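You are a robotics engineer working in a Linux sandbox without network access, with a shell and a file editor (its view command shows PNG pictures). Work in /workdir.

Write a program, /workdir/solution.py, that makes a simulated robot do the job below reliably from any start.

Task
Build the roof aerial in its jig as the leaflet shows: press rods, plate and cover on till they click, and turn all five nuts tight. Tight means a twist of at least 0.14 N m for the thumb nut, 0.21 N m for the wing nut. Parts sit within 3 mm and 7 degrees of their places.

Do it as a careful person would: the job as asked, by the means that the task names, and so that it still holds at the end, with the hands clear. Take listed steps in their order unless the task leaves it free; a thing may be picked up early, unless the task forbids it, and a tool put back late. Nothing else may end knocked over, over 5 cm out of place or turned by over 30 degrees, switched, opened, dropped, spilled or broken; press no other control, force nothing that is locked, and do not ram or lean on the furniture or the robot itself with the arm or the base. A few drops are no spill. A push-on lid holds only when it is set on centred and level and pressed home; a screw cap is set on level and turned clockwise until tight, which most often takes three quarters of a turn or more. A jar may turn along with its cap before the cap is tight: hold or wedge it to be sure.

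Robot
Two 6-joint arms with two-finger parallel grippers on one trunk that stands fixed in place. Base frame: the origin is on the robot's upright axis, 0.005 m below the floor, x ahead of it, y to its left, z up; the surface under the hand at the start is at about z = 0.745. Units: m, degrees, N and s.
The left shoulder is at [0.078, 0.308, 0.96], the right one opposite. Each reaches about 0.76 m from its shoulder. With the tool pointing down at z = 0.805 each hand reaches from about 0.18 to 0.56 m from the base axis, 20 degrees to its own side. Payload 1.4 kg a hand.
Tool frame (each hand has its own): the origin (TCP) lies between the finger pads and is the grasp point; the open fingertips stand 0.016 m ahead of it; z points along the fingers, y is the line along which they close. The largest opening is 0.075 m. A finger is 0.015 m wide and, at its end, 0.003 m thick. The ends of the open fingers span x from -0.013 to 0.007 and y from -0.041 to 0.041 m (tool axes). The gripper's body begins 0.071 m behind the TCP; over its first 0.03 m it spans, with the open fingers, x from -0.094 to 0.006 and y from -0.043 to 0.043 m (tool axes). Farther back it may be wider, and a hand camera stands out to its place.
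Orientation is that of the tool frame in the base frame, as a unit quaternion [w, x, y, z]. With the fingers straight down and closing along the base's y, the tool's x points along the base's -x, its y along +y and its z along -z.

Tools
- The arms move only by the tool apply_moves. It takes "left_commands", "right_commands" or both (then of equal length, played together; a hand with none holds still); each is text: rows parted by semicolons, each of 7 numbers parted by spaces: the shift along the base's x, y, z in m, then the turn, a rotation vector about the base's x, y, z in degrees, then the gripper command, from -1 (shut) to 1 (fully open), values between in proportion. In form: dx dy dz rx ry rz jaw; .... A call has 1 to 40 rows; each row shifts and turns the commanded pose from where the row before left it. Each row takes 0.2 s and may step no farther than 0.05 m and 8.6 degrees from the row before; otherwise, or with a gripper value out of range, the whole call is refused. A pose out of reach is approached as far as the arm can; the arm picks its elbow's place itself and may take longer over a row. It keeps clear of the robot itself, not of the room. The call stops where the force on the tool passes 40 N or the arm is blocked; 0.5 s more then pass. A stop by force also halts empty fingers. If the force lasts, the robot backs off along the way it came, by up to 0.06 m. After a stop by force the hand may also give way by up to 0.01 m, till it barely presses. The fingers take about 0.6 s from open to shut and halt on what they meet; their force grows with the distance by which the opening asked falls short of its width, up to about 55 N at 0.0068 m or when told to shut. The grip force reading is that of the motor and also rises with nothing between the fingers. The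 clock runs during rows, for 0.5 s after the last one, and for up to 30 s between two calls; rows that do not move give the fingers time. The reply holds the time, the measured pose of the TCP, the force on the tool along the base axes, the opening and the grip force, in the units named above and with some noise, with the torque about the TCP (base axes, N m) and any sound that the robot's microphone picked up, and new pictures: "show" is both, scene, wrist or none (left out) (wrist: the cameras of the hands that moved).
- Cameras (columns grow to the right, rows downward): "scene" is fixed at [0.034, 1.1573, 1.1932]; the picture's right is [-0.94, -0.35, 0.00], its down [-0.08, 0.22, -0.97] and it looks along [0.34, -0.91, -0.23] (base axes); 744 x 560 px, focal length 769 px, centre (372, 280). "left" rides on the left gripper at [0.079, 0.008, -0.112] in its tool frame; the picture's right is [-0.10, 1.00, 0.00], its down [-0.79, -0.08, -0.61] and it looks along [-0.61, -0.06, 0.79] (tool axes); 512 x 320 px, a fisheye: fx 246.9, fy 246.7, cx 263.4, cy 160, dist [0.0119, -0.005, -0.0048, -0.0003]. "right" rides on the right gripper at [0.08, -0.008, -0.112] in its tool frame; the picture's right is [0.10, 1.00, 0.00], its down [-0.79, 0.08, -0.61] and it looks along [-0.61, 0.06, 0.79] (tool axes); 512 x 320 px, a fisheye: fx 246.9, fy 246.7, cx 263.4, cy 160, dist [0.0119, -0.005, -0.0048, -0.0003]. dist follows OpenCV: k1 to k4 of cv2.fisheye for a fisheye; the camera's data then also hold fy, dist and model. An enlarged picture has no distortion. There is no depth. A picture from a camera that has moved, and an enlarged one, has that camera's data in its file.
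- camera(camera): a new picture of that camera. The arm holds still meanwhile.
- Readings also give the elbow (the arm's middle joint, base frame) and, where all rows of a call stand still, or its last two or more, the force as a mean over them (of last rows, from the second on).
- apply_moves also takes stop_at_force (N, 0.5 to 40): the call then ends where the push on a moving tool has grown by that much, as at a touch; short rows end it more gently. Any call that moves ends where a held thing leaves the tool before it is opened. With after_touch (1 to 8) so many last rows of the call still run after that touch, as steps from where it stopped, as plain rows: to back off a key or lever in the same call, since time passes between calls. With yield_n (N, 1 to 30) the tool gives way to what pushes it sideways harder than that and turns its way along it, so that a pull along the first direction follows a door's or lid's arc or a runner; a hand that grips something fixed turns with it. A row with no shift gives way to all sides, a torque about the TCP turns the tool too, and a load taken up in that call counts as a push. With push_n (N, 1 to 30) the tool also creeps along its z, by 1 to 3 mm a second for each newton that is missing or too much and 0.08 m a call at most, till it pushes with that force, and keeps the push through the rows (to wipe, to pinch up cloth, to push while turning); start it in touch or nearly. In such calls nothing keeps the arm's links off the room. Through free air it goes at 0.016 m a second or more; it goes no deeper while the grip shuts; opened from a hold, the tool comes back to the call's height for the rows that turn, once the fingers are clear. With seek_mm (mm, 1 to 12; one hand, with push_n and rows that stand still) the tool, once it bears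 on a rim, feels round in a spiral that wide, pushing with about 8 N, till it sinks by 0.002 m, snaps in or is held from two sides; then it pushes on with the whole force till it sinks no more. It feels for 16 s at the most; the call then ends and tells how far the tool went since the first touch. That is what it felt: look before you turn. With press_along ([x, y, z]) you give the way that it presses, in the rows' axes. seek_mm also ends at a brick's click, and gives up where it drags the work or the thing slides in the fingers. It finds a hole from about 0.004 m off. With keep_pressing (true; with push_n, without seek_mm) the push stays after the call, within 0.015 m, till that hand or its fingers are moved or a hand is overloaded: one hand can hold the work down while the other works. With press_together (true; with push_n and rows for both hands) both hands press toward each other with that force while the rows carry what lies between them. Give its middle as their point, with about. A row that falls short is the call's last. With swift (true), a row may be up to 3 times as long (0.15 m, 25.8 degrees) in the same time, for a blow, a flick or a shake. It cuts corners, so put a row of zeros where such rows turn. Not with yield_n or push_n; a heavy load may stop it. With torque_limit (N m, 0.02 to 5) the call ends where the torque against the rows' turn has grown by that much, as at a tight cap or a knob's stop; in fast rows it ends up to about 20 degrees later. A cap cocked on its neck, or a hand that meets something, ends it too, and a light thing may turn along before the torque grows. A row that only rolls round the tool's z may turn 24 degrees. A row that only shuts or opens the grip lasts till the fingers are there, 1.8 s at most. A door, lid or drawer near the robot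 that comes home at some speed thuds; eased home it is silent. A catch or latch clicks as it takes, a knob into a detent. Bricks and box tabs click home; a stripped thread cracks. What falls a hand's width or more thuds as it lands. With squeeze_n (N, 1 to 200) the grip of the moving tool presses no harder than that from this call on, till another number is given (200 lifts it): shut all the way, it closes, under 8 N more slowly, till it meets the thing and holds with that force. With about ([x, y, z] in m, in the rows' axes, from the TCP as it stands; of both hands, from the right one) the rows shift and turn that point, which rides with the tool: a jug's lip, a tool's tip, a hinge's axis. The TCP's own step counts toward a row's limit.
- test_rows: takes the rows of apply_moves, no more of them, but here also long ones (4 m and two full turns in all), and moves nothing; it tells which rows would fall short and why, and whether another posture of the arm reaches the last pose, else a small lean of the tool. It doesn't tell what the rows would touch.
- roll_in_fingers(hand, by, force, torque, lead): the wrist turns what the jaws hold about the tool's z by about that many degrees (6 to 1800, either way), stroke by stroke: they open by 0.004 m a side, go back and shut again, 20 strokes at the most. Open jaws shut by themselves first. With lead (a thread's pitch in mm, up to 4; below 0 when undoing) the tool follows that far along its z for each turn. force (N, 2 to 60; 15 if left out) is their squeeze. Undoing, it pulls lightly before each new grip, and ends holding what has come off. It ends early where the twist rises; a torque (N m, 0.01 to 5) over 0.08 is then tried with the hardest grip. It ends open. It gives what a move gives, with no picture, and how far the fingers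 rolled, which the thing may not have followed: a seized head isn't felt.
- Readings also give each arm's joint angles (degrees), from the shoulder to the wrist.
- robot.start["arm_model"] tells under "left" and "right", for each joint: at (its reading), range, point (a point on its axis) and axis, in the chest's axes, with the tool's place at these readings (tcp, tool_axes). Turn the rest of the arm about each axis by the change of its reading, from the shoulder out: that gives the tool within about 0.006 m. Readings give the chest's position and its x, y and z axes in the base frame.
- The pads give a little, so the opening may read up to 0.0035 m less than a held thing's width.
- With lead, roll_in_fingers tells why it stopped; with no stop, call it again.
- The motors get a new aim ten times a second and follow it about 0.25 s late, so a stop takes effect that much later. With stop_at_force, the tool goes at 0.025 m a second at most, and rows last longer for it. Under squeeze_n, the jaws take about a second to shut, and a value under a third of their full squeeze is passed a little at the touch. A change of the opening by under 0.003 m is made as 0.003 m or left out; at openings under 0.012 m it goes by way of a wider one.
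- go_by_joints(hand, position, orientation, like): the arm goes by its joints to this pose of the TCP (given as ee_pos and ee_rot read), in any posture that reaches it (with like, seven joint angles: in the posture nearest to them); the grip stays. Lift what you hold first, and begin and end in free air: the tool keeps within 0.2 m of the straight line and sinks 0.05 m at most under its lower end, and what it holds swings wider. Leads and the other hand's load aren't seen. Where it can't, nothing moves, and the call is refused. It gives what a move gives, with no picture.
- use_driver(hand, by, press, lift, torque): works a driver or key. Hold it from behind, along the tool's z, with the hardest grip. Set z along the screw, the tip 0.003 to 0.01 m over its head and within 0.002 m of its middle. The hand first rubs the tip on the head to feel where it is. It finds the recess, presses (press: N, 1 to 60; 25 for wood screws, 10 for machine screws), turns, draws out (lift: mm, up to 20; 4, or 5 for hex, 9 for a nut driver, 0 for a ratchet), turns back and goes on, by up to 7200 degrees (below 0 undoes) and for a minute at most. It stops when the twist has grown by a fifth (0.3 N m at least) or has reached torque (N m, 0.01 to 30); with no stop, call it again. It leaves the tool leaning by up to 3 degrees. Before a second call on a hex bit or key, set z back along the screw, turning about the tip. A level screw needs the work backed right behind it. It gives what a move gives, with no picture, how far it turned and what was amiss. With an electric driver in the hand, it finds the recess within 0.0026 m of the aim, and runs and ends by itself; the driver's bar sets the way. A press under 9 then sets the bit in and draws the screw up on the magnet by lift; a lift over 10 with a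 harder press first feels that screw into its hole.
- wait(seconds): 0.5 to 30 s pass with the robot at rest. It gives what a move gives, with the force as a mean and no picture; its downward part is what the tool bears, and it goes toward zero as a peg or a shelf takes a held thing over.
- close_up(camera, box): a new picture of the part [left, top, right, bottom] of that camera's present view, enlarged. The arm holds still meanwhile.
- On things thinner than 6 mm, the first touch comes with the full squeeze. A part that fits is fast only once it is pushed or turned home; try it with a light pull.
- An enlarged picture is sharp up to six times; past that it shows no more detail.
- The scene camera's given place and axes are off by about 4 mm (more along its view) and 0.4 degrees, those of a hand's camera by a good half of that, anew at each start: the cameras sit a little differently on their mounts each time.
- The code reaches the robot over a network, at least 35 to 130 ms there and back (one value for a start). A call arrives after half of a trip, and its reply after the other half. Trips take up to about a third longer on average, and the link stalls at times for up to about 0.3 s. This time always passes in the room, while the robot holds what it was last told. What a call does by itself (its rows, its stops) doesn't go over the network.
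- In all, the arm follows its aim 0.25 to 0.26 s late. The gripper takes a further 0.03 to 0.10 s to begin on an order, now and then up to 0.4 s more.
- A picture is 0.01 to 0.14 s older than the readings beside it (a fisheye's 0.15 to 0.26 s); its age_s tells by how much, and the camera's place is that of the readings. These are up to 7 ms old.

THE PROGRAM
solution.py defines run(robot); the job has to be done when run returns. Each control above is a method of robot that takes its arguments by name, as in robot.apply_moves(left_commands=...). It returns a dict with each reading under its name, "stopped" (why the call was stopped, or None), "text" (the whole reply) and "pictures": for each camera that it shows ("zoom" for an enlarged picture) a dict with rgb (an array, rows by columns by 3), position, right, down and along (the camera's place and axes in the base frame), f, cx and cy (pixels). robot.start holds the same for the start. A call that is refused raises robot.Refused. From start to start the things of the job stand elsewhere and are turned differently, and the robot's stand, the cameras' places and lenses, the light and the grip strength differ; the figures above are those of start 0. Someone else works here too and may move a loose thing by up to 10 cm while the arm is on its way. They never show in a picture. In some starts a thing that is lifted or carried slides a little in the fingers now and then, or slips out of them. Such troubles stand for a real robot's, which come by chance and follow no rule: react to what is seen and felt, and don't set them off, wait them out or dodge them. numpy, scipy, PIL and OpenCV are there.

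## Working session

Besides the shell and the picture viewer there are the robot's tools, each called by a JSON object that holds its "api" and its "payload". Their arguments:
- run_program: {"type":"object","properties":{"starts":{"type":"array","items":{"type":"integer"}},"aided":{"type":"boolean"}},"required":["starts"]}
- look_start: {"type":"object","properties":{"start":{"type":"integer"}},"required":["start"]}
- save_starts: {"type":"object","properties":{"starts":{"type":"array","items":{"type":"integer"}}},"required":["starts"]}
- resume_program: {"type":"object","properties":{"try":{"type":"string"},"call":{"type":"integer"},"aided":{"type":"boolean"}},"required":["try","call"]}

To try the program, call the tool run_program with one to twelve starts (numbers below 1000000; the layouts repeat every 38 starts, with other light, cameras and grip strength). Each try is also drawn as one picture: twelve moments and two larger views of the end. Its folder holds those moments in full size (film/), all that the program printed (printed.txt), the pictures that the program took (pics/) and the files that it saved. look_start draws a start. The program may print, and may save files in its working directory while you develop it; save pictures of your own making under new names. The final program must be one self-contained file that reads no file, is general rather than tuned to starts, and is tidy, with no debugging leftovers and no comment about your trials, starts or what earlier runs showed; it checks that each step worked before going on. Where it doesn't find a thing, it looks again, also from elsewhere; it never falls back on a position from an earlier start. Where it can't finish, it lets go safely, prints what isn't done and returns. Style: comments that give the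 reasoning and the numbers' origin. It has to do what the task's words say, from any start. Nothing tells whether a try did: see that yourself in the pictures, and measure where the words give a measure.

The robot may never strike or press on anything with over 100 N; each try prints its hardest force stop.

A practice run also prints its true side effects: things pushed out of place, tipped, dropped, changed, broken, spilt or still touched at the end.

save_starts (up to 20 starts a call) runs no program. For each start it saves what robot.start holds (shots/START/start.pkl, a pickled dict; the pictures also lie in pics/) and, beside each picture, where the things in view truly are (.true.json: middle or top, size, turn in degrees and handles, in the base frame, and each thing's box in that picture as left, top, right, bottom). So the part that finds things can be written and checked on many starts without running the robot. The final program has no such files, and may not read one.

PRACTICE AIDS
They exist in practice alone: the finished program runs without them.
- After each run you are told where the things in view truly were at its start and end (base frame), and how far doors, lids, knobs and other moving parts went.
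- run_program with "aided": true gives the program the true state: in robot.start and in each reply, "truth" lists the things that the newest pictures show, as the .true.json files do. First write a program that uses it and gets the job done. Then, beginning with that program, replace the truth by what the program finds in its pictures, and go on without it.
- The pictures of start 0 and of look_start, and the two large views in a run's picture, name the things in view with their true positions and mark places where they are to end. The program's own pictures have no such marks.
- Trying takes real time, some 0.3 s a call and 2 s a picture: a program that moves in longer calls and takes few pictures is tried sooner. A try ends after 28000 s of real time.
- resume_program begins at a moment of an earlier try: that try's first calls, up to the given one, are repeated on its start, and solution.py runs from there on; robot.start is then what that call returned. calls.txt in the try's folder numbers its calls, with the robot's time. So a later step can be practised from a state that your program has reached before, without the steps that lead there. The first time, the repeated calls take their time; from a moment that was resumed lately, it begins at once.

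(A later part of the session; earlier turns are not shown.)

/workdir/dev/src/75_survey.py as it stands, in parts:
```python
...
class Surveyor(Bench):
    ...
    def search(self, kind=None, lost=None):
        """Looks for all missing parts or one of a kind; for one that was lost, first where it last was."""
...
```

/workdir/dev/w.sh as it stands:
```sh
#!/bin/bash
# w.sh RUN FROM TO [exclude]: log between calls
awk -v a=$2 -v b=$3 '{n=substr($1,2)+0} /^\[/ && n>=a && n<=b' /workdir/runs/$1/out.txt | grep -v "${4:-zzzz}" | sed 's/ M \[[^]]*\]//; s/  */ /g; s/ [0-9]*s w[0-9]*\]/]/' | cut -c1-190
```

```bash
cd /workdir/dev && cat > t81.py <<'E'
import glob,re,sys,collections
import numpy as np
D=collections.defaultdict(list)
for f in sorted(sum((glob.glob('/workdir/runs/%s*/out.txt'%r) for r in sys.argv[1:]),[])):
    for l in open(f):
        m=re.search(r'STEP (\d+) (.*)',l)
        if m: k=int(m[1])
        m=re.search(r'stroke (\w)\w* (\S+) (\S+) (\S+) (\S+)',l)
        if m: st=(round(float(m[4])),round(float(m[5]))); yaw=float(m[2]); ln=int(m[3])
        m=re.search(r' nut \[(.*?)\]',l)
        if m: v=[float(x) for x in m[1].split()]; h=v[2]; ask=(yaw-v[5]+90)%180-90
        m=re.search(r'    down \[([^\]]*)\] \[',l)
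        if m: e=[max(h,0)+float(m[1].split()[2]),ask,ln,'']; D[k==15,st].append(e)
        if 'passed its limit' in l: e[3]='!'
for k,v in sorted(D.items()):
    if k[1][0]!=22: print(k,len(v),'len %.0f'%np.mean([e[2] for e in v]),' '.join('%.1f%s'%(e[0],e[3]) for e in sorted(v)[:14]) if k[1][0]==13 else np.percentile([e[1] for e in v],[5,50,95]).round())
E
python t81.py 054; grep -n "pitches =" src/55_kinds.py;  ./w.sh 054_start76 1245 1256 "swing\|settle\|jig sc\|washer sc\|reflector sc" | cut -c1-125; grep -n "def balun_shape" -A8 src/25_parts.py;  grep -n "def plate_shape" -A10 src/25_parts.py; grep -n "def jig_shape" -A16 src/25_parts.py
```

```text
133:    pitches = (-40, -30, -20, -15, -10, -5, 0, 5, 15, 30)
[1245] stroke right -120 80 32.6 5.0
[1249] fit 617 r jig sc 0.72 len 102 d [-0.4 0.3 -0.1] [ 0. 0. -0.] sur 0.69
[1249] fit 618 r washer sc 0.79 len 74 d [0.1 0.9 0.1] [-0. -0. 0.] sur 2.38
[1249] fit 619 r reflector sc 0.76 len 335 d [ 0.2 -0.1 -0.4] [ 0.2 -0.2 0.9] sur 4.16
[1249] fit 620 r wing nut sc 0.62 len 163 d [-0.4 0.2 0.4] [0. 0. 1.3] sur 1.59
[1249] nut [ 0.2 -0.9 -0.6 -0.1 0.1 66. ]
[1250] down [-0.3 0.8 -1.8] [-1.7, 0.2, -1.0]
[1252] !! apply_moves ['stopped in row 5 (right hand): the torque grew by the amount asked; the commanded pose is now the mea
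[1252] twist 80.0 50.09 [-1.1 -1.4 -0.7] [-1.3, 0.1, -0.9] Mz -0.11 30.9
[1253] twist 8 7.4 [ 2.3 -9.6 -1.3] [4.3, -2.1, 1.3] Mz 0.1 2.0
[1254] twist 8 6.73 [-0.5 -1.8 -0.1] [3.9, 0.0, 1.7] Mz 0.13 2.0
[1255] twist 8 6.82 [-0.5 -0.6 -0.4] [-1.0, -0.2, 2.1] Mz 0.05 2.0
[1256] twist 8 6.67 [ 0.1 -0.8 0.2] [2.5, 0.2, 2.0] Mz 0.07 2.0
99:def balun_shape():
100-    return Shape([box(12, 31, (0, 3)), box(8, 5.7, (3, 14), bevel=2, weight=0.3)],
101-                 [hole((0, 21 * s, 3), 3) for s in SIDES])
102-
103-
104-def thumb_nut_shape():
105-    return Shape([tube((0, 0, 7), (0, 0, 16), 11.2, bevel=0.7), tube((0, 0, 0), (0, 0, 7), 7.4)],
106-                 [hole((0, 0, 16), 2.5)], spacing=1)
107-
80:def plate_shape():
81-    solids = [box(25, 46, (12, 17), bevel=0.7)]
82-    for s in SIDES:
83-        solids += [box((18.8 * s, 21.2 * s), 42, (17, 22.4), bevel=0.7, weight=0.4),
84-                   box(20, (9.3 * s, 13.8 * s), (0, 12), weight=0),
85-                   *stud(0, 21 * s, 17, 34, 2.5)]
86-    return Shape(solids)
87-
88-
89-def dipole_shape():
90-    solids = [tube((23, -103, 6.5), (23, 103, 6.5), 3.5, weight=0.2)]
53:def jig_shape():
54-    top = BOOM_TOP
55-    solids = [box(9, (-277.7, 288.6), (top - 1, top)), box(9, (-277.7, 288.6), (28, top - 1), weight=0.15),
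56-              box(9, (-57.2, -43.2), (top, top + 5), bevel=0.5),
57-              *stud(0, SHORT_STUD, top, top + 19, 3)]
58-    for y in LONG_STUDS:
59-        solids += stud(0, y, top, top + 28, 3)
60-    for cap in ((-281.7, -277.7), (288.6, 292.6)):
61-        solids.append(box(9, cap, (28, top + 0.3), bevel=0.5))
62-    # The boom has half a millimetre of play in the wooden stops and cradles.
63-    for stop in ((-293, -282), (293.3, 304.3)):
64-        solids.append(box(16, stop, (0, 40), bevel=0.3, weight=0.3))
65-    for y in (222.4, -142.2):
66-        solids.append(box(9.5, (y - 7, y + 7), (0, 28), weight=0.3))
67-        solids += [box((9.5 * s, 24 * s), (y - 7, y + 7), (0, 42), bevel=0.3, weight=0.3) for s in SIDES]
68-    return Shape(solids, [hole((0, y, top), 3) for y in ROD_HOLES + [PLATE_HOLE]], spacing=2)
69-Traceback (most recent call last):
  File "/workdir/dev/t81.py", line 11, in <module>
    if m: v=[float(x) for x in m[1].split()]; h=v[2]; ask=(yaw-v[5]+90)%180-90
                                                               ~^^^
IndexError: list index out of range
```

```bash
cd /workdir/dev && sed -i "s/r' nut \\\\\[/r'   nut \\\\[/" t81.py && grep -n "nut " t81.py && python t81.py 054
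```

```text
10:        m=re.search(r'   nut \[(.*?)\]',l)
(False, (13, 0)) 2 len 205 1.3 4.1
(False, (13, 5)) 1 len 160 6.4
(False, (13, 10)) 38 len 182 -0.1 0.0 0.2 0.5 0.5 0.6 1.3 1.4 1.6 1.6 1.6 2.0 2.2 2.2
(False, (13, 15)) 2 len 250 2.7 4.7
(False, (33, 0)) 78 len 183 [ 1.  8. 10.]
(False, (33, 5)) 25 len 182 [ 2.  4. 10.]
(False, (33, 10)) 73 len 183 [ 0.  6. 10.]
(False, (33, 15)) 3 len 250 [-11.  -4.  -1.]
(True, (13, 0)) 19 len 58 -1.4 -1.0 -0.5 0.8 1.3 2.1 2.2 2.4 2.5 2.6 3.3 3.5 4.0 4.4
(True, (13, 5)) 24 len 63 -1.1 -0.9 -0.6 -0.3 0.0 0.2 0.9 1.0 1.2 1.3 1.6 1.6 2.2 2.4
(True, (13, 15)) 23 len 80 -1.1 -0.9 -0.8 0.7 0.8 0.9 1.3 1.4 1.7 1.9 2.0 2.8 2.8 2.9
(True, (13, 40)) 89 len 92 -0.7! -0.6 -0.5 -0.4 -0.4 -0.3 -0.2! -0.1 0.0 0.0 0.1 0.1 0.1 0.2
(True, (33, 0)) 23 len 46 [1. 3. 7.]
(True, (33, 5)) 42 len 72 [-7. -0. 10.]
(True, (33, 15)) 12 len 80 [-11.  -4.   1.]
(True, (33, 30)) 12 len 30 [-10.  -9.  -8.]
(True, (33, 40)) 111 len 61 [-8.  4. 10.]
```

```bash
cd /workdir/runs && for d in 03[5-9]* 04* 05*; do f=$d/out.txt; [ -f $f ] || continue; n=$(grep -c DONE $f); p=$d/printed.txt; echo "$d $n $(grep -h 'has moved\|has fallen\|no finger' $p 2>/dev/null | uniq | sed 's/At the //; s/: it has//' | tr '\n' ' ') $(grep -c '] push' $f | grep -v ^0)"; done | awk 'NF>2 {print} {n++; s+=$2} END {print n, s/20}' | cut -c1-150
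```

```text
039_start14 20 long rod moved.  
041_start0 11 medium rod fallen.  
041_start13 20 long rod moved.  
042_start0 2 short rod fallen.  
042_start18 5 medium rod moved. long rod moved.  
042_start8 20 short rod fallen. wing nut fallen.  
043_start0 20 medium rod moved. long rod fallen.  
043_start18 9 short rod moved. medium rod moved.  
043_start6 4 short rod moved.  
043_start7 18 long rod moved. cover moved.  
044_start2 4 saddle fallen. strap fallen. reflector fallen. reflector moved. washer moved. washer fallen. wing nut fallen. plate fallen. plate moved. 
044_start9 0 saddle moved. saddle fallen. saddle moved. strap fallen. strap moved. plate fallen. plate moved.  
045_start11 6 short rod fallen. medium rod fallen. long rod fallen. balun fallen. balun moved. thumb nut fallen. cover fallen. washer fallen.  
045_start17 7 wing nut fallen. plate fallen. dipole fallen. thumb nut fallen. reflector fallen.  
046_start6 20 long rod moved.  
047_start43 19 short rod moved. washer fallen. wing nut fallen.  
047_start47 20 thumb nut fallen.  
047_start54 19 medium rod moved. strap fallen.  
049_start43 0 wing nut: no finger reaches it.  
050_start40 20 plate fallen. washer: no finger reaches it.  
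050_start42 4 medium rod moved.  
050_start48 20 medium rod moved.  
050_start49 20 saddle moved.  
050_start55 20 wing nut moved.  
053_start51 20 medium rod moved. thumb nut fallen.  
053_start53 11 thumb nut: no finger reaches it. thumb nut moved.  1
053_start80 16 long rod fallen. thumb nut fallen.  
053_start81 20 medium rod fallen. wing nut fallen.  
053_start95 20 cover fallen.  
054_start53 20 dipole fallen.  
054_start80 20 dipole fallen.  
054_start83 11 thumb nut moved. thumb nut: no finger reaches it.  
054_start89 20 short rod moved.  
68 46.25
```

```bash
cd /workdir/dev && X="settle\|jig sc"; ./w.sh 054_start53 560 571 "$X" | cut -c1-135; ./w.sh 054_start80 526 537 "$X" | cut -c1-135;  ./w.sh 054_start53 966 990 "$X" | cut -c1-135;  ./w.sh 054_start79 440 470 "$X\|rod sc" | cut -c1-135 | tail -16
```

```text
[561] fit 232 r wing nut sc 0.74 len 159 d [-2.6 0.1 -0.5] [-0.1 0.1 -0.4] sur 1.21
[561] plan wing nut 1.22 right final [ -77.2 -408. -0. ] -> [ -0.3 -262.1 71. ] up 0 0 w 32.6 tip [ 0. 0. 10.] lean 0 0
[561] plan dipole 1.52 right final [ 1.4 -342.5 10.3] -> [ -0.3 -27.6 53. ] up 1 0 w 52.92 tip [ -0.2 -53.9 0.9] lean 20 20
[561] swing right 2 22
[563] fit 233 r dipole sc 0.71 len 499 d [-0.6 -0.1 1.1] [ 1.1 0.1 -0. ] sur 1.35
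[567] gap 52.0 52.92 55.8
[567] lift [0. 0. 3.] [ 0. 0. 41.]
[569] fit 234 r dipole held sc 0.67 len 441 d [-0.2 -0.1 -0.5] [0.7 0.1 0.1] sur 0.76
[569] swing right 3 22
[570] !! apply_moves ['stopped in row 6 (right hand): the held thing left the tool; the commanded pose is now the measured one']
[570] MISHAP it has slipped from the fingers 
[571] MISHAP it has fallen 
[571] aim right [ 15.8 -260.3 8. ] 1.58 [ 22.3 16.1 122.3 10. -22.6 -11.7] 0.25
[526] !! apply_moves ['heard: snap']
[526] pressed 22 ['snap'] [-0.4 -1. -2.3] [0.7, 0.1, 21.3]
[528] lift [0. 0. 3.] [ 0. 0. 41.]
[530] fit 231 r jig sc 0.82 len 119 d [-0.6 0.4 -0.1] [0. 0. 0.] sur 1.52
[530] fit 232 r long rod sc 0.76 len 182 d [-0.1 0.1 0. ] [ 0. -0. -0.] sur 0.45
[530] fit 233 r plate sc 0.82 len 495 d [ 0.4 0.3 -1.8] [ 0.3 -0.3 -0.2] sur 0.85
[530] end [ 0.5 0.3 -0.8 0.1 -0.1 -0.1]
[530] DONE plate [0.6 0.8 0.1]
[530] STEP 8 dipole
[530] plan dipole 1.05 right final [ 1.7 -342.3 8.2] -> [ -0.3 -27.6 53. ] up 1 0 w 6.47 tip [23. 24. 0.5] lean 1 0
[530] swing right 1 22
[532] fit 234 r dipole sc 0.76 len 400 d [-0.8 1. 0.4] [ 1.1 -0.2 0. ] sur 2.33
[535] gap 6.8 6.47 52.2
[535] lift [0. 0. 3.] [ 0. 0. 41.]
[536] !! apply_moves ['stopped in row 6 (right hand): the held thing left the tool; the commanded pose is now the measured one']
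[536] MISHAP it has slipped from the fingers 
[537] MISHAP it has fallen 
[537] aim right [ 3.9 -340. 8. ] -0.24 [-21.8 31. 86.8 69.1 -3.8 16.1] 0.0
[967] fit 465 l jig sc 0.8 len 79 d [-0.7 0.4 -0.7] [ 0.1 0. -0. ] sur 1.91
[967] fit 466 l plate sc 0.81 len 101 d [-0.1 -0.8 0.1] [ 0. -0.1 -0.1] sur 1.83
[967] fit 467 l balun sc 0.0 len 0 d [ 0. -0. 0.] [0. 0. 0.] sur None
[967] fit 468 l cover sc 0.84 len 391 d [-0.2 0.2 -0.6] [-0.2 0.9 0.2] sur 0.58
[967] end [-0.3 -0. 0.8 -0.1 0.3 0. ]
[967] DONE cover [0.2 0.8 0.3]
[967] STEP 13 reflector
[967] plan saddle 2.05 right final [ 79.4 -214.2 0.2] -> [ -0.3 -228.1 48. ] up 1 0 w 25.06 tip [-16. -0.4 6. ] lean 9 8
[967] plan strap 2.7 right final [ 140.4 -214.2 10.2] -> [ -0.3 -228.1 62. ] up 1 0 w 25.67 tip [ 0. -3. 5.7] lean 25 24
[967] plan reflector 1.45 right final [ 0.2 -421.8 2.5] -> [ -0.3 -119.9 36.5] up 0 0 w 27.8 tip [3.3 0. 9.5] lean 10 10
[967] swing left 1 22
[969] swing right 2 10
[973] fit 469 r reflector sc 0.71 len 531 d [ 0.1 -0.1 0.1] [-0. 0. -0.2] sur 0.66
[976] gap 27.0 27.8 56.1
[976] lift [0. 0. 3.] [ 0. 0. 41.]
[978] fit 470 r reflector held sc 0.77 len 342 d [ 1.4 -12.7 -22.5] [28. 2.8 0.6] sur 14.7
[978] swing right 2 22
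[980] fit 471 r jig sc 0.77 len 46 d [ 0.2 -0. 0.1] [-0. -0. 0.] sur 0.61
[980] fit 472 r reflector held sc 0.81 len 381 d [-0.1 0.4 -0.3] [-0.7 0.1 -0. ] sur 1.96
[980] MISHAP held like this, it can't be set on straight 
[980] swing right 4 22
[982] fit 473 r reflector held sc 0.78 len 391 d [ 2.4 -0.3 -1.3] [ 0.6 3.9 -0.2] sur 9.84
[986] down [ 0.5 0.4 2.9 0. -0.2 -0. ] F [0.6, -0.3, 0.2] gap 26.7
[989] fit 474 r reflector sc 0.77 len 587 d [ 0.2 -0.9 0.6] [ 0.1 -0.5 1.4] sur 1.77
[989] plan reflector 2.85 right final [-133.7 161.3 0. ] -> [ -0.3 -119.9 36.5] up 0 0 w 27.8 tip [2. 0. 9.9] lean 30 30
[989] swing right 1 22
[453] fit 202 r jig sc 0.76 len 96 d [ 0. -0.1 0.3] [ 0. -0. -0.] sur 0.87
[453] fit 203 r long rod sc 0.77 len 147 d [-0. 0.2 0.2] [ 0.1 -0.1 -0. ] sur 0.7
[453] fit 204 r plate held sc 0.77 len 389 d [-0.1 -0. 0. ] [-0.1 0.1 -0.1] sur 0.69
[453] seen [-0.5 -1.8 14.3 -0.5 0. -0.1] F [0.9, 0.3, -0.5] gap 49.0
[456] sink 7 [ 0.3 0.1 6.2 -0.1 -0.1 0.1] F [0.7, 0.1, 0.1] gap 49.0
[457] sink 1 [ 0.3 -0.1 5.4 -0.2 -0.1 0.1] F [0.6, 1.3, 2.9] gap 49.0
[458] sink -0 [ 0.5 0.1 4.9 -0.1 -0.2 0.1] F [0.5, -0.1, 1.8] gap 49.0
[461] fit 205 r jig sc 0.77 len 92 d [ 0.2 -0. 0.4] [ 0. -0. -0.] sur 1.07
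[461] fit 206 r long rod sc 0.77 len 144 d [0.1 0.1 0. ] [ 0. -0.1 0. ] sur 0.31
[461] fit 207 r plate held sc 0.77 len 391 d [-0.1 0. 0. ] [-0.1 0.1 -0. ] sur 0.48
[461] seen [-0.8 -1.5 12.9 -0.4 0.1 0.1] F [0.9, 1.1, -0.8] gap 49.0
[467] sink 7 [-0. 0.5 6.2 0.3 -0.2 -0.1] F [1.3, -0.9, -1.6] gap 49.0
[468] sink 1 [ 0.6 0.4 5.1 0.1 -0.3 -0.1] F [-0.5, -1.3, 1.8] gap 49.0
[469] sink -0 [ 0.7 0.4 4.9 0.1 -0.3 0. ] F [0.5, -1.7, 1.1] gap 49.0
[470] MISHAP held like this, the fingers are in its way 
[470] swing right 3 22
```

```bash
cd /workdir/dev && cat src/87_screw.py && cat src/55_kinds.py && cat ed.py
```

```text
# ----------------------------------------------------------------------------
# Turning the nuts
# ----------------------------------------------------------------------------

# A stroke begins with the nut at yaw, and depth is how far the fingers then reach below its top.
Stroke = namedtuple("Stroke", "arm grip yaw length depth")
FINGER_ROOM = 9  # how much wider than a nut the fingers open
TIGHT = {"thumb nut": 0.14, "wing nut": 0.21}  # N m, from the task
LEAD = 0.9 / 360  # mm for a degree; the threads are M5 and M6
MOST_TURNS = 12  # nearly twice what a thread is long
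ANY_YAW = [0.3, 0.3, 1, 0.3, 0.3, 36]  # a spread that takes in every turn of a wing nut


class Screwer(Builder):
    def round_about(self, thing, seat):
        """What stands near a nut. The fingertips pass over what is low, or rest on it, as on the balun's core."""
        cloud = self.cloud(but=thing)
        return cloud[(norm(cloud - seat[:3, 3], axis=1) < 200) & (cloud[:, 2] > seat[2, 3] + 13)]

    def strokes(self, thing, seat):
        """All clockwise turns of a nut on its seat that the arms have room for."""
        cloud, yaws = self.round_about(thing, seat), np.arange(0, -360, -10)
        for arm, grip in itertools.product(self.arms, thing.kind.twists):
            poses = np.array([seat @ turn(Z * yaw) @ grip.T for yaw in yaws])
            depth = thing.shape.corners[:, 2].max() - at(grip.T, FINGER.corners)[:, 2].min()
            costs = self.reach_cost(arm, poses) + self.reach_cost(arm, shift(0, 0, depth + 16) @ poses)
            free = [np.isfinite(cost) and self.clearance(T, grip.width + FINGER_ROOM, cloud) > 2
                    and self.elbow_room(arm, T, cloud) > 0 for cost, T in zip(costs, poses)]
            for k in np.flatnonzero(free):
                yield Stroke(arm, grip, yaws[k], 10 * (np.argmin(np.roll(free, -k)) - 1), depth)

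    def askew(self, thing, stroke):
        """How far the fingers would be turned from the nut's wings, as a share of what they bear.

        The blades are wide enough for wing tips 16 degrees askew; closing on the hub, they square the wings up.
        """
        turned = wrap(stroke.yaw - bearing(thing.pose()[:3, 0]), 360 / thing.kind.order)
        return abs(turned) / (16 if stroke.grip.width > 30 else 24)

    def best_stroke(self, thing, strokes):
        """The stroke that turns farthest from how the nut stands."""
        def merit(stroke):
            askew = self.askew(thing, stroke)
            return (stroke.length - 25 * askew ** 2 - 1000 * (askew > 0.8 or stroke.length < 20)
                    - 0.5 * angle(stroke.grip.T[:3, 2], -Z) - 50 * stroke.grip.cost)

        return max(strokes, key=merit)

    def take_nut(self, thing, seat, strokes):
        """Grips the nut on its stud for the best of the strokes, and returns that."""
        def tool(height):
            P = thing.pose()
            return shift(*P[:2, 3], max(P[2, 3], seat[2, 3]) + height) @ turn(Z * stroke.yaw) @ stroke.grip.T

        for attempt in range(5):
            stroke = self.best_stroke(thing, strokes)
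            arm = stroke.arm
            DEV.say("stroke", arm.side, stroke.yaw, stroke.length, stroke.grip.width, angle(stroke.grip.T[:3, 2], -Z))  #dev
            arm.opening = stroke.grip.width + FINGER_ROOM
            self.travel(arm, tool(stroke.depth + 9))
            if not self.sight_seat(arm, thing, seat) and not attempt:
                self.confirm(arm, thing, seat)
            elif self.askew(thing, stroke) < 1.1:
                break
        DEV.rel("nut", thing, seat)  #dev
        arm.settle(tool(stroke.depth + 6), 2.5, 6, tries=2)
        arm.glide(tool(0), pace=6, touching=True)
        arm.settle(tool(0), 3, 2, tries=3, touching=True)
        DEV.say("    down", at(arm.pose(), Z * 16) - at(tool(0), Z * 16), arm.reply[arm.side + "_wrist_force"])  #dev
        arm.jaws(0)
        if not arm.grips(stroke.grip):
            self.leave_nut(arm, thing, stroke)
            thing.place.loosen(ANY_YAW)
            raise Mishap("the fingers missed the nut")
        return stroke

    def twist(self, arm, thing, angles, **options):
        """Turns the hand about the nut's axis; returns how far it got and the torque that it then bears."""
        T, axis = arm.pose(), thing.pose()[:3, 3]
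        # The aerial weighs under 3 N and lies loose in the jig, so the hand keeps it down.
        arm.bear_down([shift(0, 0, -a * LEAD) @ turn_about(axis, Z * -a) @ T for a in angles],
                      [2] * len(angles), at(inv(T), axis), **options)
        turned = (-rotvec(arm.pose() @ inv(T))[2] + 20) % 360 - 20
        thing.place.reset(thing.place.estimate() @ turn(Z * -turned) @ shift(0, 0, -turned * LEAD), about(0, 0))
        force, torque = arm.reply[arm.side + "_wrist_force"], arm.reply[arm.side + "_ft_torque"]
        torque = (torque + np.cross(arm.pose()[:3, 3] - axis, force) / 1000)[2]
        DEV.say("    twist", angles[-1], turned, at(arm.pose() @ inv(T), axis) - axis, force, "Mz", torque, arm.gap)  #dev
        return turned, torque

    def leave_nut(self, arm, thing, stroke):
        arm.jaws(stroke.grip.width + FINGER_ROOM)
        arm.glide(shift(0, 0, stroke.depth + 13) @ arm.pose(), touching=True)
        thing.place.loosen([0, 0, 0.5, 0.1, 0.1, 8])

    def tighten(self, arm, thing, room, enough):
        """Turns on in small steps, within room degrees; tells whether the torque stayed above enough."""
        torques = [0]
        while room > 0 and len(torques) < 16:
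            turned, torque = self.twist(arm, thing, [8])
            room -= turned
            torques.append(torque)
            if min(torques[-2:]) > enough or torque > 1.35 * enough:
                return True
        return False

    def screw(self, thing, seat):
        """Runs a nut down its stud, and tightens it."""
        tight = TIGHT[thing.kind.name]
        strokes = list(self.strokes(thing, seat))
        if not strokes:
            raise GiveUp("no hand has room to turn the " + thing.kind.name)
        # The stud tells where the nut is; the pictures then need only tell how high, and how it is turned.
        P = thing.pose()
        thing.place.reset(shift(*seat[:2, 3], P[2, 3]) @ turn(Z * bearing(P[:3, 0])), [0.4, 0.4, 1.5, 0.5, 0.5, 3])
        thing.threaded = True
        idle = [0.06]  # the torques read while it runs freely: the joints' friction
        total = stalls = 0
        while total < MOST_TURNS * 360 and len(idle) < 100:
            stroke = self.take_nut(thing, seat, strokes)
            arm = stroke.arm
            turned, torque = self.twist(arm, thing, eased(stroke.length // 24 + 2) * stroke.length,
                                        swift=True, torque_limit=tight)
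            total += turned
            idle.append(torque)
            # Half as much again as is asked for, since a reading scatters by 0.04 N m.
            enough = max(np.median(idle), 0.06) + 1.5 * tight
            done = ((turned < stroke.length - 8 or torque > enough - tight / 2)
                    and self.tighten(arm, thing, stroke.length + 8 - turned, enough))
            self.leave_nut(arm, thing, stroke)
            if DEV.fast and len(idle) > (3 if thing.kind.order > 2 else 2): return  #dev
            if "crack" in self.heard:
                raise GiveUp("a thread has stripped")
            if done:
                self.sight_seat(arm, thing, seat)
                DEV.rel("tight", thing, seat)  #dev
                # A finger that meets something raises the torque too, so a nut that looks high is tried again.
                stalls += 1
                if self.misfit(thing, seat)[1] < 2 or stalls > 2:
                    return
        raise Mishap("the nut doesn't get tight")

# ----------------------------------------------------------------------------
# The kinds of part: how each can lie, and how it can be gripped
# ----------------------------------------------------------------------------

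# The parts' colours, as their chroma less the mat's.
RED, YELLOW, BLUE, GREY = (-1.25, -0.05), (-0.5, -0.7), (-0.12, 0.45), None


def has_colour(tint, colour):
    return (unit(tint) @ unit(np.array(colour)) > 0.9) & (norm(tint, axis=-1) > 0.55 * norm(colour))


def leans_to(tint, colour):
    """Whether a tint lies off grey towards this colour more than any other; glare doesn't change that."""
    along = (tint + TEAL) @ unit(np.array([colour, RED, YELLOW, BLUE, (0, 0)]) + TEAL).T
    return along[..., 0] >= along.max(-1).clip(0.15) - 1e-6


# T is the tool's pose in the part's axes. fits: it may seat the part. squirms: closing may turn the part.
Grip = namedtuple("Grip", "T width cost fits squirms", defaults=[False, False])


def pinches(centre, across, depths, width, rolls=(0,), pitches=range(-180, 180, 10), cost=0.0, fits=35,
            sideways=(0,)):
    """Grips that close along across, the fingertips some depth beyond centre.

    They are pitched about the closing line, rolled out of it and shifted sideways. Those
    within fits degrees of upright may also put the part in its place.
    """
    centre, across = np.array(centre, float), unit(np.array(across, float))
    side = unit(np.cross(Z, across)) if abs(across[2]) < 0.999 else Y
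    for s, depth, roll, pitch, x in itertools.product(SIDES, depths, rolls, pitches, sideways):
        T = shift(*centre) @ rotation_of([s * side, s * across, np.cross(side, across)])
        T = T @ turn(Y * pitch) @ turn(X * roll) @ shift(x, 0, depth - FINGERTIP)
        awkward = cost + abs(roll) / 30 + 0.3 * depths.index(depth)
        yield Grip(T, width, awkward, angle(T[:3, 2], -Z) < fits)


def from_below(centre, across, width):
    """Slanting grips for turning over a part that lies upside down."""
    return pinches(centre, across, (2,), width, pitches=[s * a for s in SIDES for a in range(130, 155, 5)], cost=0.8)


def by_corner(grip):
    """The grip shifted so that a leaning blade bears near its lowest corner."""
    return grip._replace(T=grip.T @ shift(np.clip(15 * grip.T[2, 0], -5, 3.5)))


class Kind:
    """order is its symmetry about z. At the start it lies upright, or in one of the turns of found.

    It may be put down upright or in the turns of rests. Put down with one of the
    leans, either way, it rocks upright.
    """

    def __init__(self, name, shape, colour, order, grips, found=(), rests=(), leans=(), propped=False, twists=()):
        self.name, self.shape, self.colour, self.order, self.propped = name, shape, colour, order, propped
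        self.is_rod, self.is_round = name.endswith("rod"), name.endswith(("nut", "washer"))
        self.postures = [self.grounded(turn(r)) for r in [0 * Z, *found]]
        self.rests = [self.grounded(turn(r)) for r in [0 * Z, *rests]]
        self.leanings = [self.grounded(turn(lean * s)) for lean in leans for s in SIDES]
        if propped and shape.boxes[:, 1, 2].max() < 20:
            # On their blocks these can be gripped below their undersides; they then fall the last bit.
            self.leanings.append(shift(0, 0, 6))
        self.grips = [g for g in map(self.closed, itertools.chain(*grips)) if g]
        self.twists = list(itertools.chain(*twists))

    def grounded(self, T):
        return shift(0, 0, -at(T, self.shape.corners)[:, 2].min()) @ T

    def tumbled(self):
        """Postures about 15 degrees apart, with every side up that looks different, but no long thing on end."""
        postures = [self.grounded(turn(level(a) * tilt))
                    for tilt in range(0, {"washer": 60, "cover": 90, "wing nut": 135}.get(self.name, 180) + 1, 15)
                    for a in np.arange(0, 360 / self.order, 90 / max(round(6 * np.sin(tilt * RAD)), 0.25))]
        return [T for T in postures if at(T, self.shape.middle)[2] < self.shape.middle[2] + 42]

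    def closed(self, grip):
        """The grip centred on what lies between the blades, unless more than was meant does."""
        points = at(inv(grip.T), self.shape.cloud)
        outside = np.where(abs(points[:, 1]) < grip.width / 2 + 16, FINGER.distance(points * [1, 0, 1] + Y), np.inf)
        between = points[outside < 0, 1]
        if len(between) and abs(np.ptp(between) - grip.width) < 3.5 and PALM.distance(points).min() > 5:
            # On their way in, the blades may land on what stands out right beside them.
            grazing = np.ptp(points[outside < 2.2, 1]) > np.ptp(between) + 4
            return Grip(grip.T @ shift(0, (between.min() + between.max()) / 2, 0), np.ptp(between),
                        grip.cost + grazing, grip.fits)

    def holding(self, T):
        """The grip that the fingers get by closing at T, if any; the likelier the part is to squirm, the dearer."""
        points = at(inv(T), np.r_[self.shape.cloud, self.shape.corners])
        outside = FINGER.solids[0].planes
        outside = outside[abs(outside[:, 1]) < 0.01]
        outside = (points @ outside[:, :3].T + outside[:, 3]).max(1)
        # It should come to the same if the blades are off by a millimetre or two.
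        sure, maybe = points[outside < -2], points[outside < 1]
        if len(sure) < 2 or np.ptp(sure[:, 1]) < 6 or np.ptp(maybe[:, 1]) > WIDEST - 8:
            return None
        low, high = sure[:, 1].min(), sure[:, 1].max()
        one, other = sure[sure[:, 1] < low + 0.5, ::2], sure[sure[:, 1] > high - 0.5, ::2]
        skew = norm(one[:, None] - other, axis=2).min() / (high - low)
        unsure = np.ptp(maybe[:, 1]) - (high - low)
        T = T @ shift(0, (low + high) / 2, 0)
        if skew < 0.7 and unsure < 3.5 and PALM.distance(at(inv(T), self.shape.cloud)).min() > 5:
            # The pads' friction is about 0.4; half of it is counted on.
            squirms = skew > 0.2 or unsure > 1.2
            shallow = np.ptp(np.r_[points[outside < -4, 1], (low + high) / 2]) < high - low - 0.3
            lever = norm(at(T, Z * 10) - self.shape.middle)
            return Grip(T, high - low, 3 + 10 * skew + 4 * squirms + 2 * shallow + lever / 30, squirms=squirms)

    def nearest(self, T, other):
        """Of the poses that look the same as T, the one turned most like another."""
        yaw = bearing((inv(T) @ other)[:3, 0])
        return T @ turn(Z * (yaw - wrap(yaw, 360 / self.order)))


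def level(degrees):
    return np.array([np.cos(degrees * RAD), np.sin(degrees * RAD), 0])


def rod_kind(name, half, colour):
    grips = [pinches((0, 0, 20), X, (5.5, 4), 16),
             pinches((0, 0, 6), Y, (3.5, 1.5), 27.6, cost=0.2, fits=0)]
    for y, a in itertools.product((-26, 26, 17 - half, half - 17), range(0, 360, 10)):
        grips.append(pinches((0, y, 19.5), level(a)[[0, 2, 1]], (4.5,), 8, cost=abs(y) / 100, fits=0,
                             pitches=np.arange(-45, 46, 15) + 180 * (a >= 180)))
    return Kind(name, rod_shape(half), colour, 2, grips, found=[Y * 90, Y * 180],
                rests=[Y * 90, Y * -90, Y * 180], leans=[Y * 12])


def make_kinds():
    rolls = (0, -8, 8, -16, 16, -24, 24)
    pitches = (-40, -30, -20, -15, -10, -5, 0, 5, 15, 30)
    kinds = [
        rod_kind("short rod", 60, RED), rod_kind("medium rod", 68, YELLOW), rod_kind("long rod", 76, BLUE),
        Kind("plate", plate_shape(), GREY, 2, [pinches((0, 0, 17), X, (4, 2), 50)],
             leans=[Y * 35, X * 70]),
        Kind("dipole", dipole_shape(), GREY, 1,
             [pinches((x, y * s, 6.5), X, (6,), width) for s in SIDES for x, y, width in ((23, 24, 7), (0, 56, 53.5))],
             leans=[Y * 55], propped=True),
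        Kind("balun", balun_shape(), GREY, 2,
             [pinches((0, 0, 9), X, (3.2,), 16), pinches((0, 0, 9), Y, (3.2, 2), 11.4),
              *(from_below((0, y, 1.5), X, 24) for y in (-22, 22))],
             leans=[Y * 50, X * 75], propped=True),
        Kind("thumb nut", thumb_nut_shape(), YELLOW, 360,
             [pinches((0, 0, 11.5), level(a), (3,), 22.4) for a in range(0, 180, 30)]
             + [from_below((0, 0, 8.5), level(a), 22.4) for a in range(0, 180, 30)],
             rests=[level(a) * 100 for a in range(0, 360, 30)], leans=[level(a) * 25 for a in range(0, 180, 30)],
             twists=[map(by_corner, pinches((0, 0, 12), X, (0,), 22.4, pitches=pitches))]),
        Kind("cover", cover_shape(), GREY, 2, [pinches((0, 0, 20), X, (8,), 50, rolls[:5])],
             rests=[X * 90, X * -90], leans=[X * 35]),
        Kind("reflector", reflector_shape(), GREY, 1,
             [pinches((-22.3, 0, 95), X, (10,), 12), pinches((4, 0, 13.4), Y, (4,), 27.8)], propped=True),
        Kind("washer", washer_shape(), GREY, 360,
             [pinches((0, 0, 2), level(a), (depth,), 23.2, cost=cost)
              for a in range(0, 180, 30) for depth, cost in ((3, 0), (1.2, 1))], propped=True),
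        Kind("wing nut", wing_nut_shape(), GREY, 2,
             [pinches((0, 0, 14), X, (4, 2), 32.6), pinches((0, 0, 6), Y, (3.5,), 13.4),
              pinches((0, 0, 11), X, (3,), 32.6, cost=0.8, fits=0, sideways=(-3.5, 2.5)),
              *(pinches((0, 6.7 * s, 4.6), Z, (4,), 9.3, pitches=np.arange(-20, 21, 10) + a, cost=0.2)
                for s in SIDES for a in (-90, 90))],
             found=[X * 88, X * 118], rests=[X * 88, X * -88], leans=[X * 25, X * 35],
             twists=[pinches((0, 0, 14), X, (3,), 32.6, pitches=pitches),
                     pinches((0, 0, 7), Y, (3,), 13.4, pitches=pitches, cost=0.3)]),
        Kind("saddle", saddle_shape(), GREY, 2,
             [pinches((x, 0, 8), Y, (5, 2), 24, rolls) for x in (-16, 16)]
             + [from_below((x, 0, 5), Y, 24) for x in (-36, 36)],
             rests=[X * 90, X * -90], leans=[X * 45, Y * 70]),
        Kind("strap", strap_shape(), YELLOW, 2,
             [pinches((x, 0, z), Y, (7, 5), 24, rolls) for x, z in ((0, 12), (-18, 2), (18, 2))],
             rests=[X * 90, X * -90], leans=[X * 45, Y * 70], propped=True),
    ]
    return {kind.name: kind for kind in kinds}


def sub(f,a,b,n=1):
    import glob
    f=(glob.glob('/workdir/dev/src/'+f+'*') or ['/workdir/dev/'+f])[0]
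    s=open(f).read(); assert s.count(a)==n,(f,a,s.count(a)); open(f,'w').write(s.replace(a,b))
def between(f,a,b,new):
    import glob
    f=(glob.glob('/workdir/dev/src/'+f+'*') or ['/workdir/dev/'+f])[0]
    s=open(f).read(); assert s.count(a)==1,(f,a,s.count(a)); i=s.index(a); j=s.index(b,i+1) if b else len(s); open(f,'w').write(s[:i]+new+s[j:])
```

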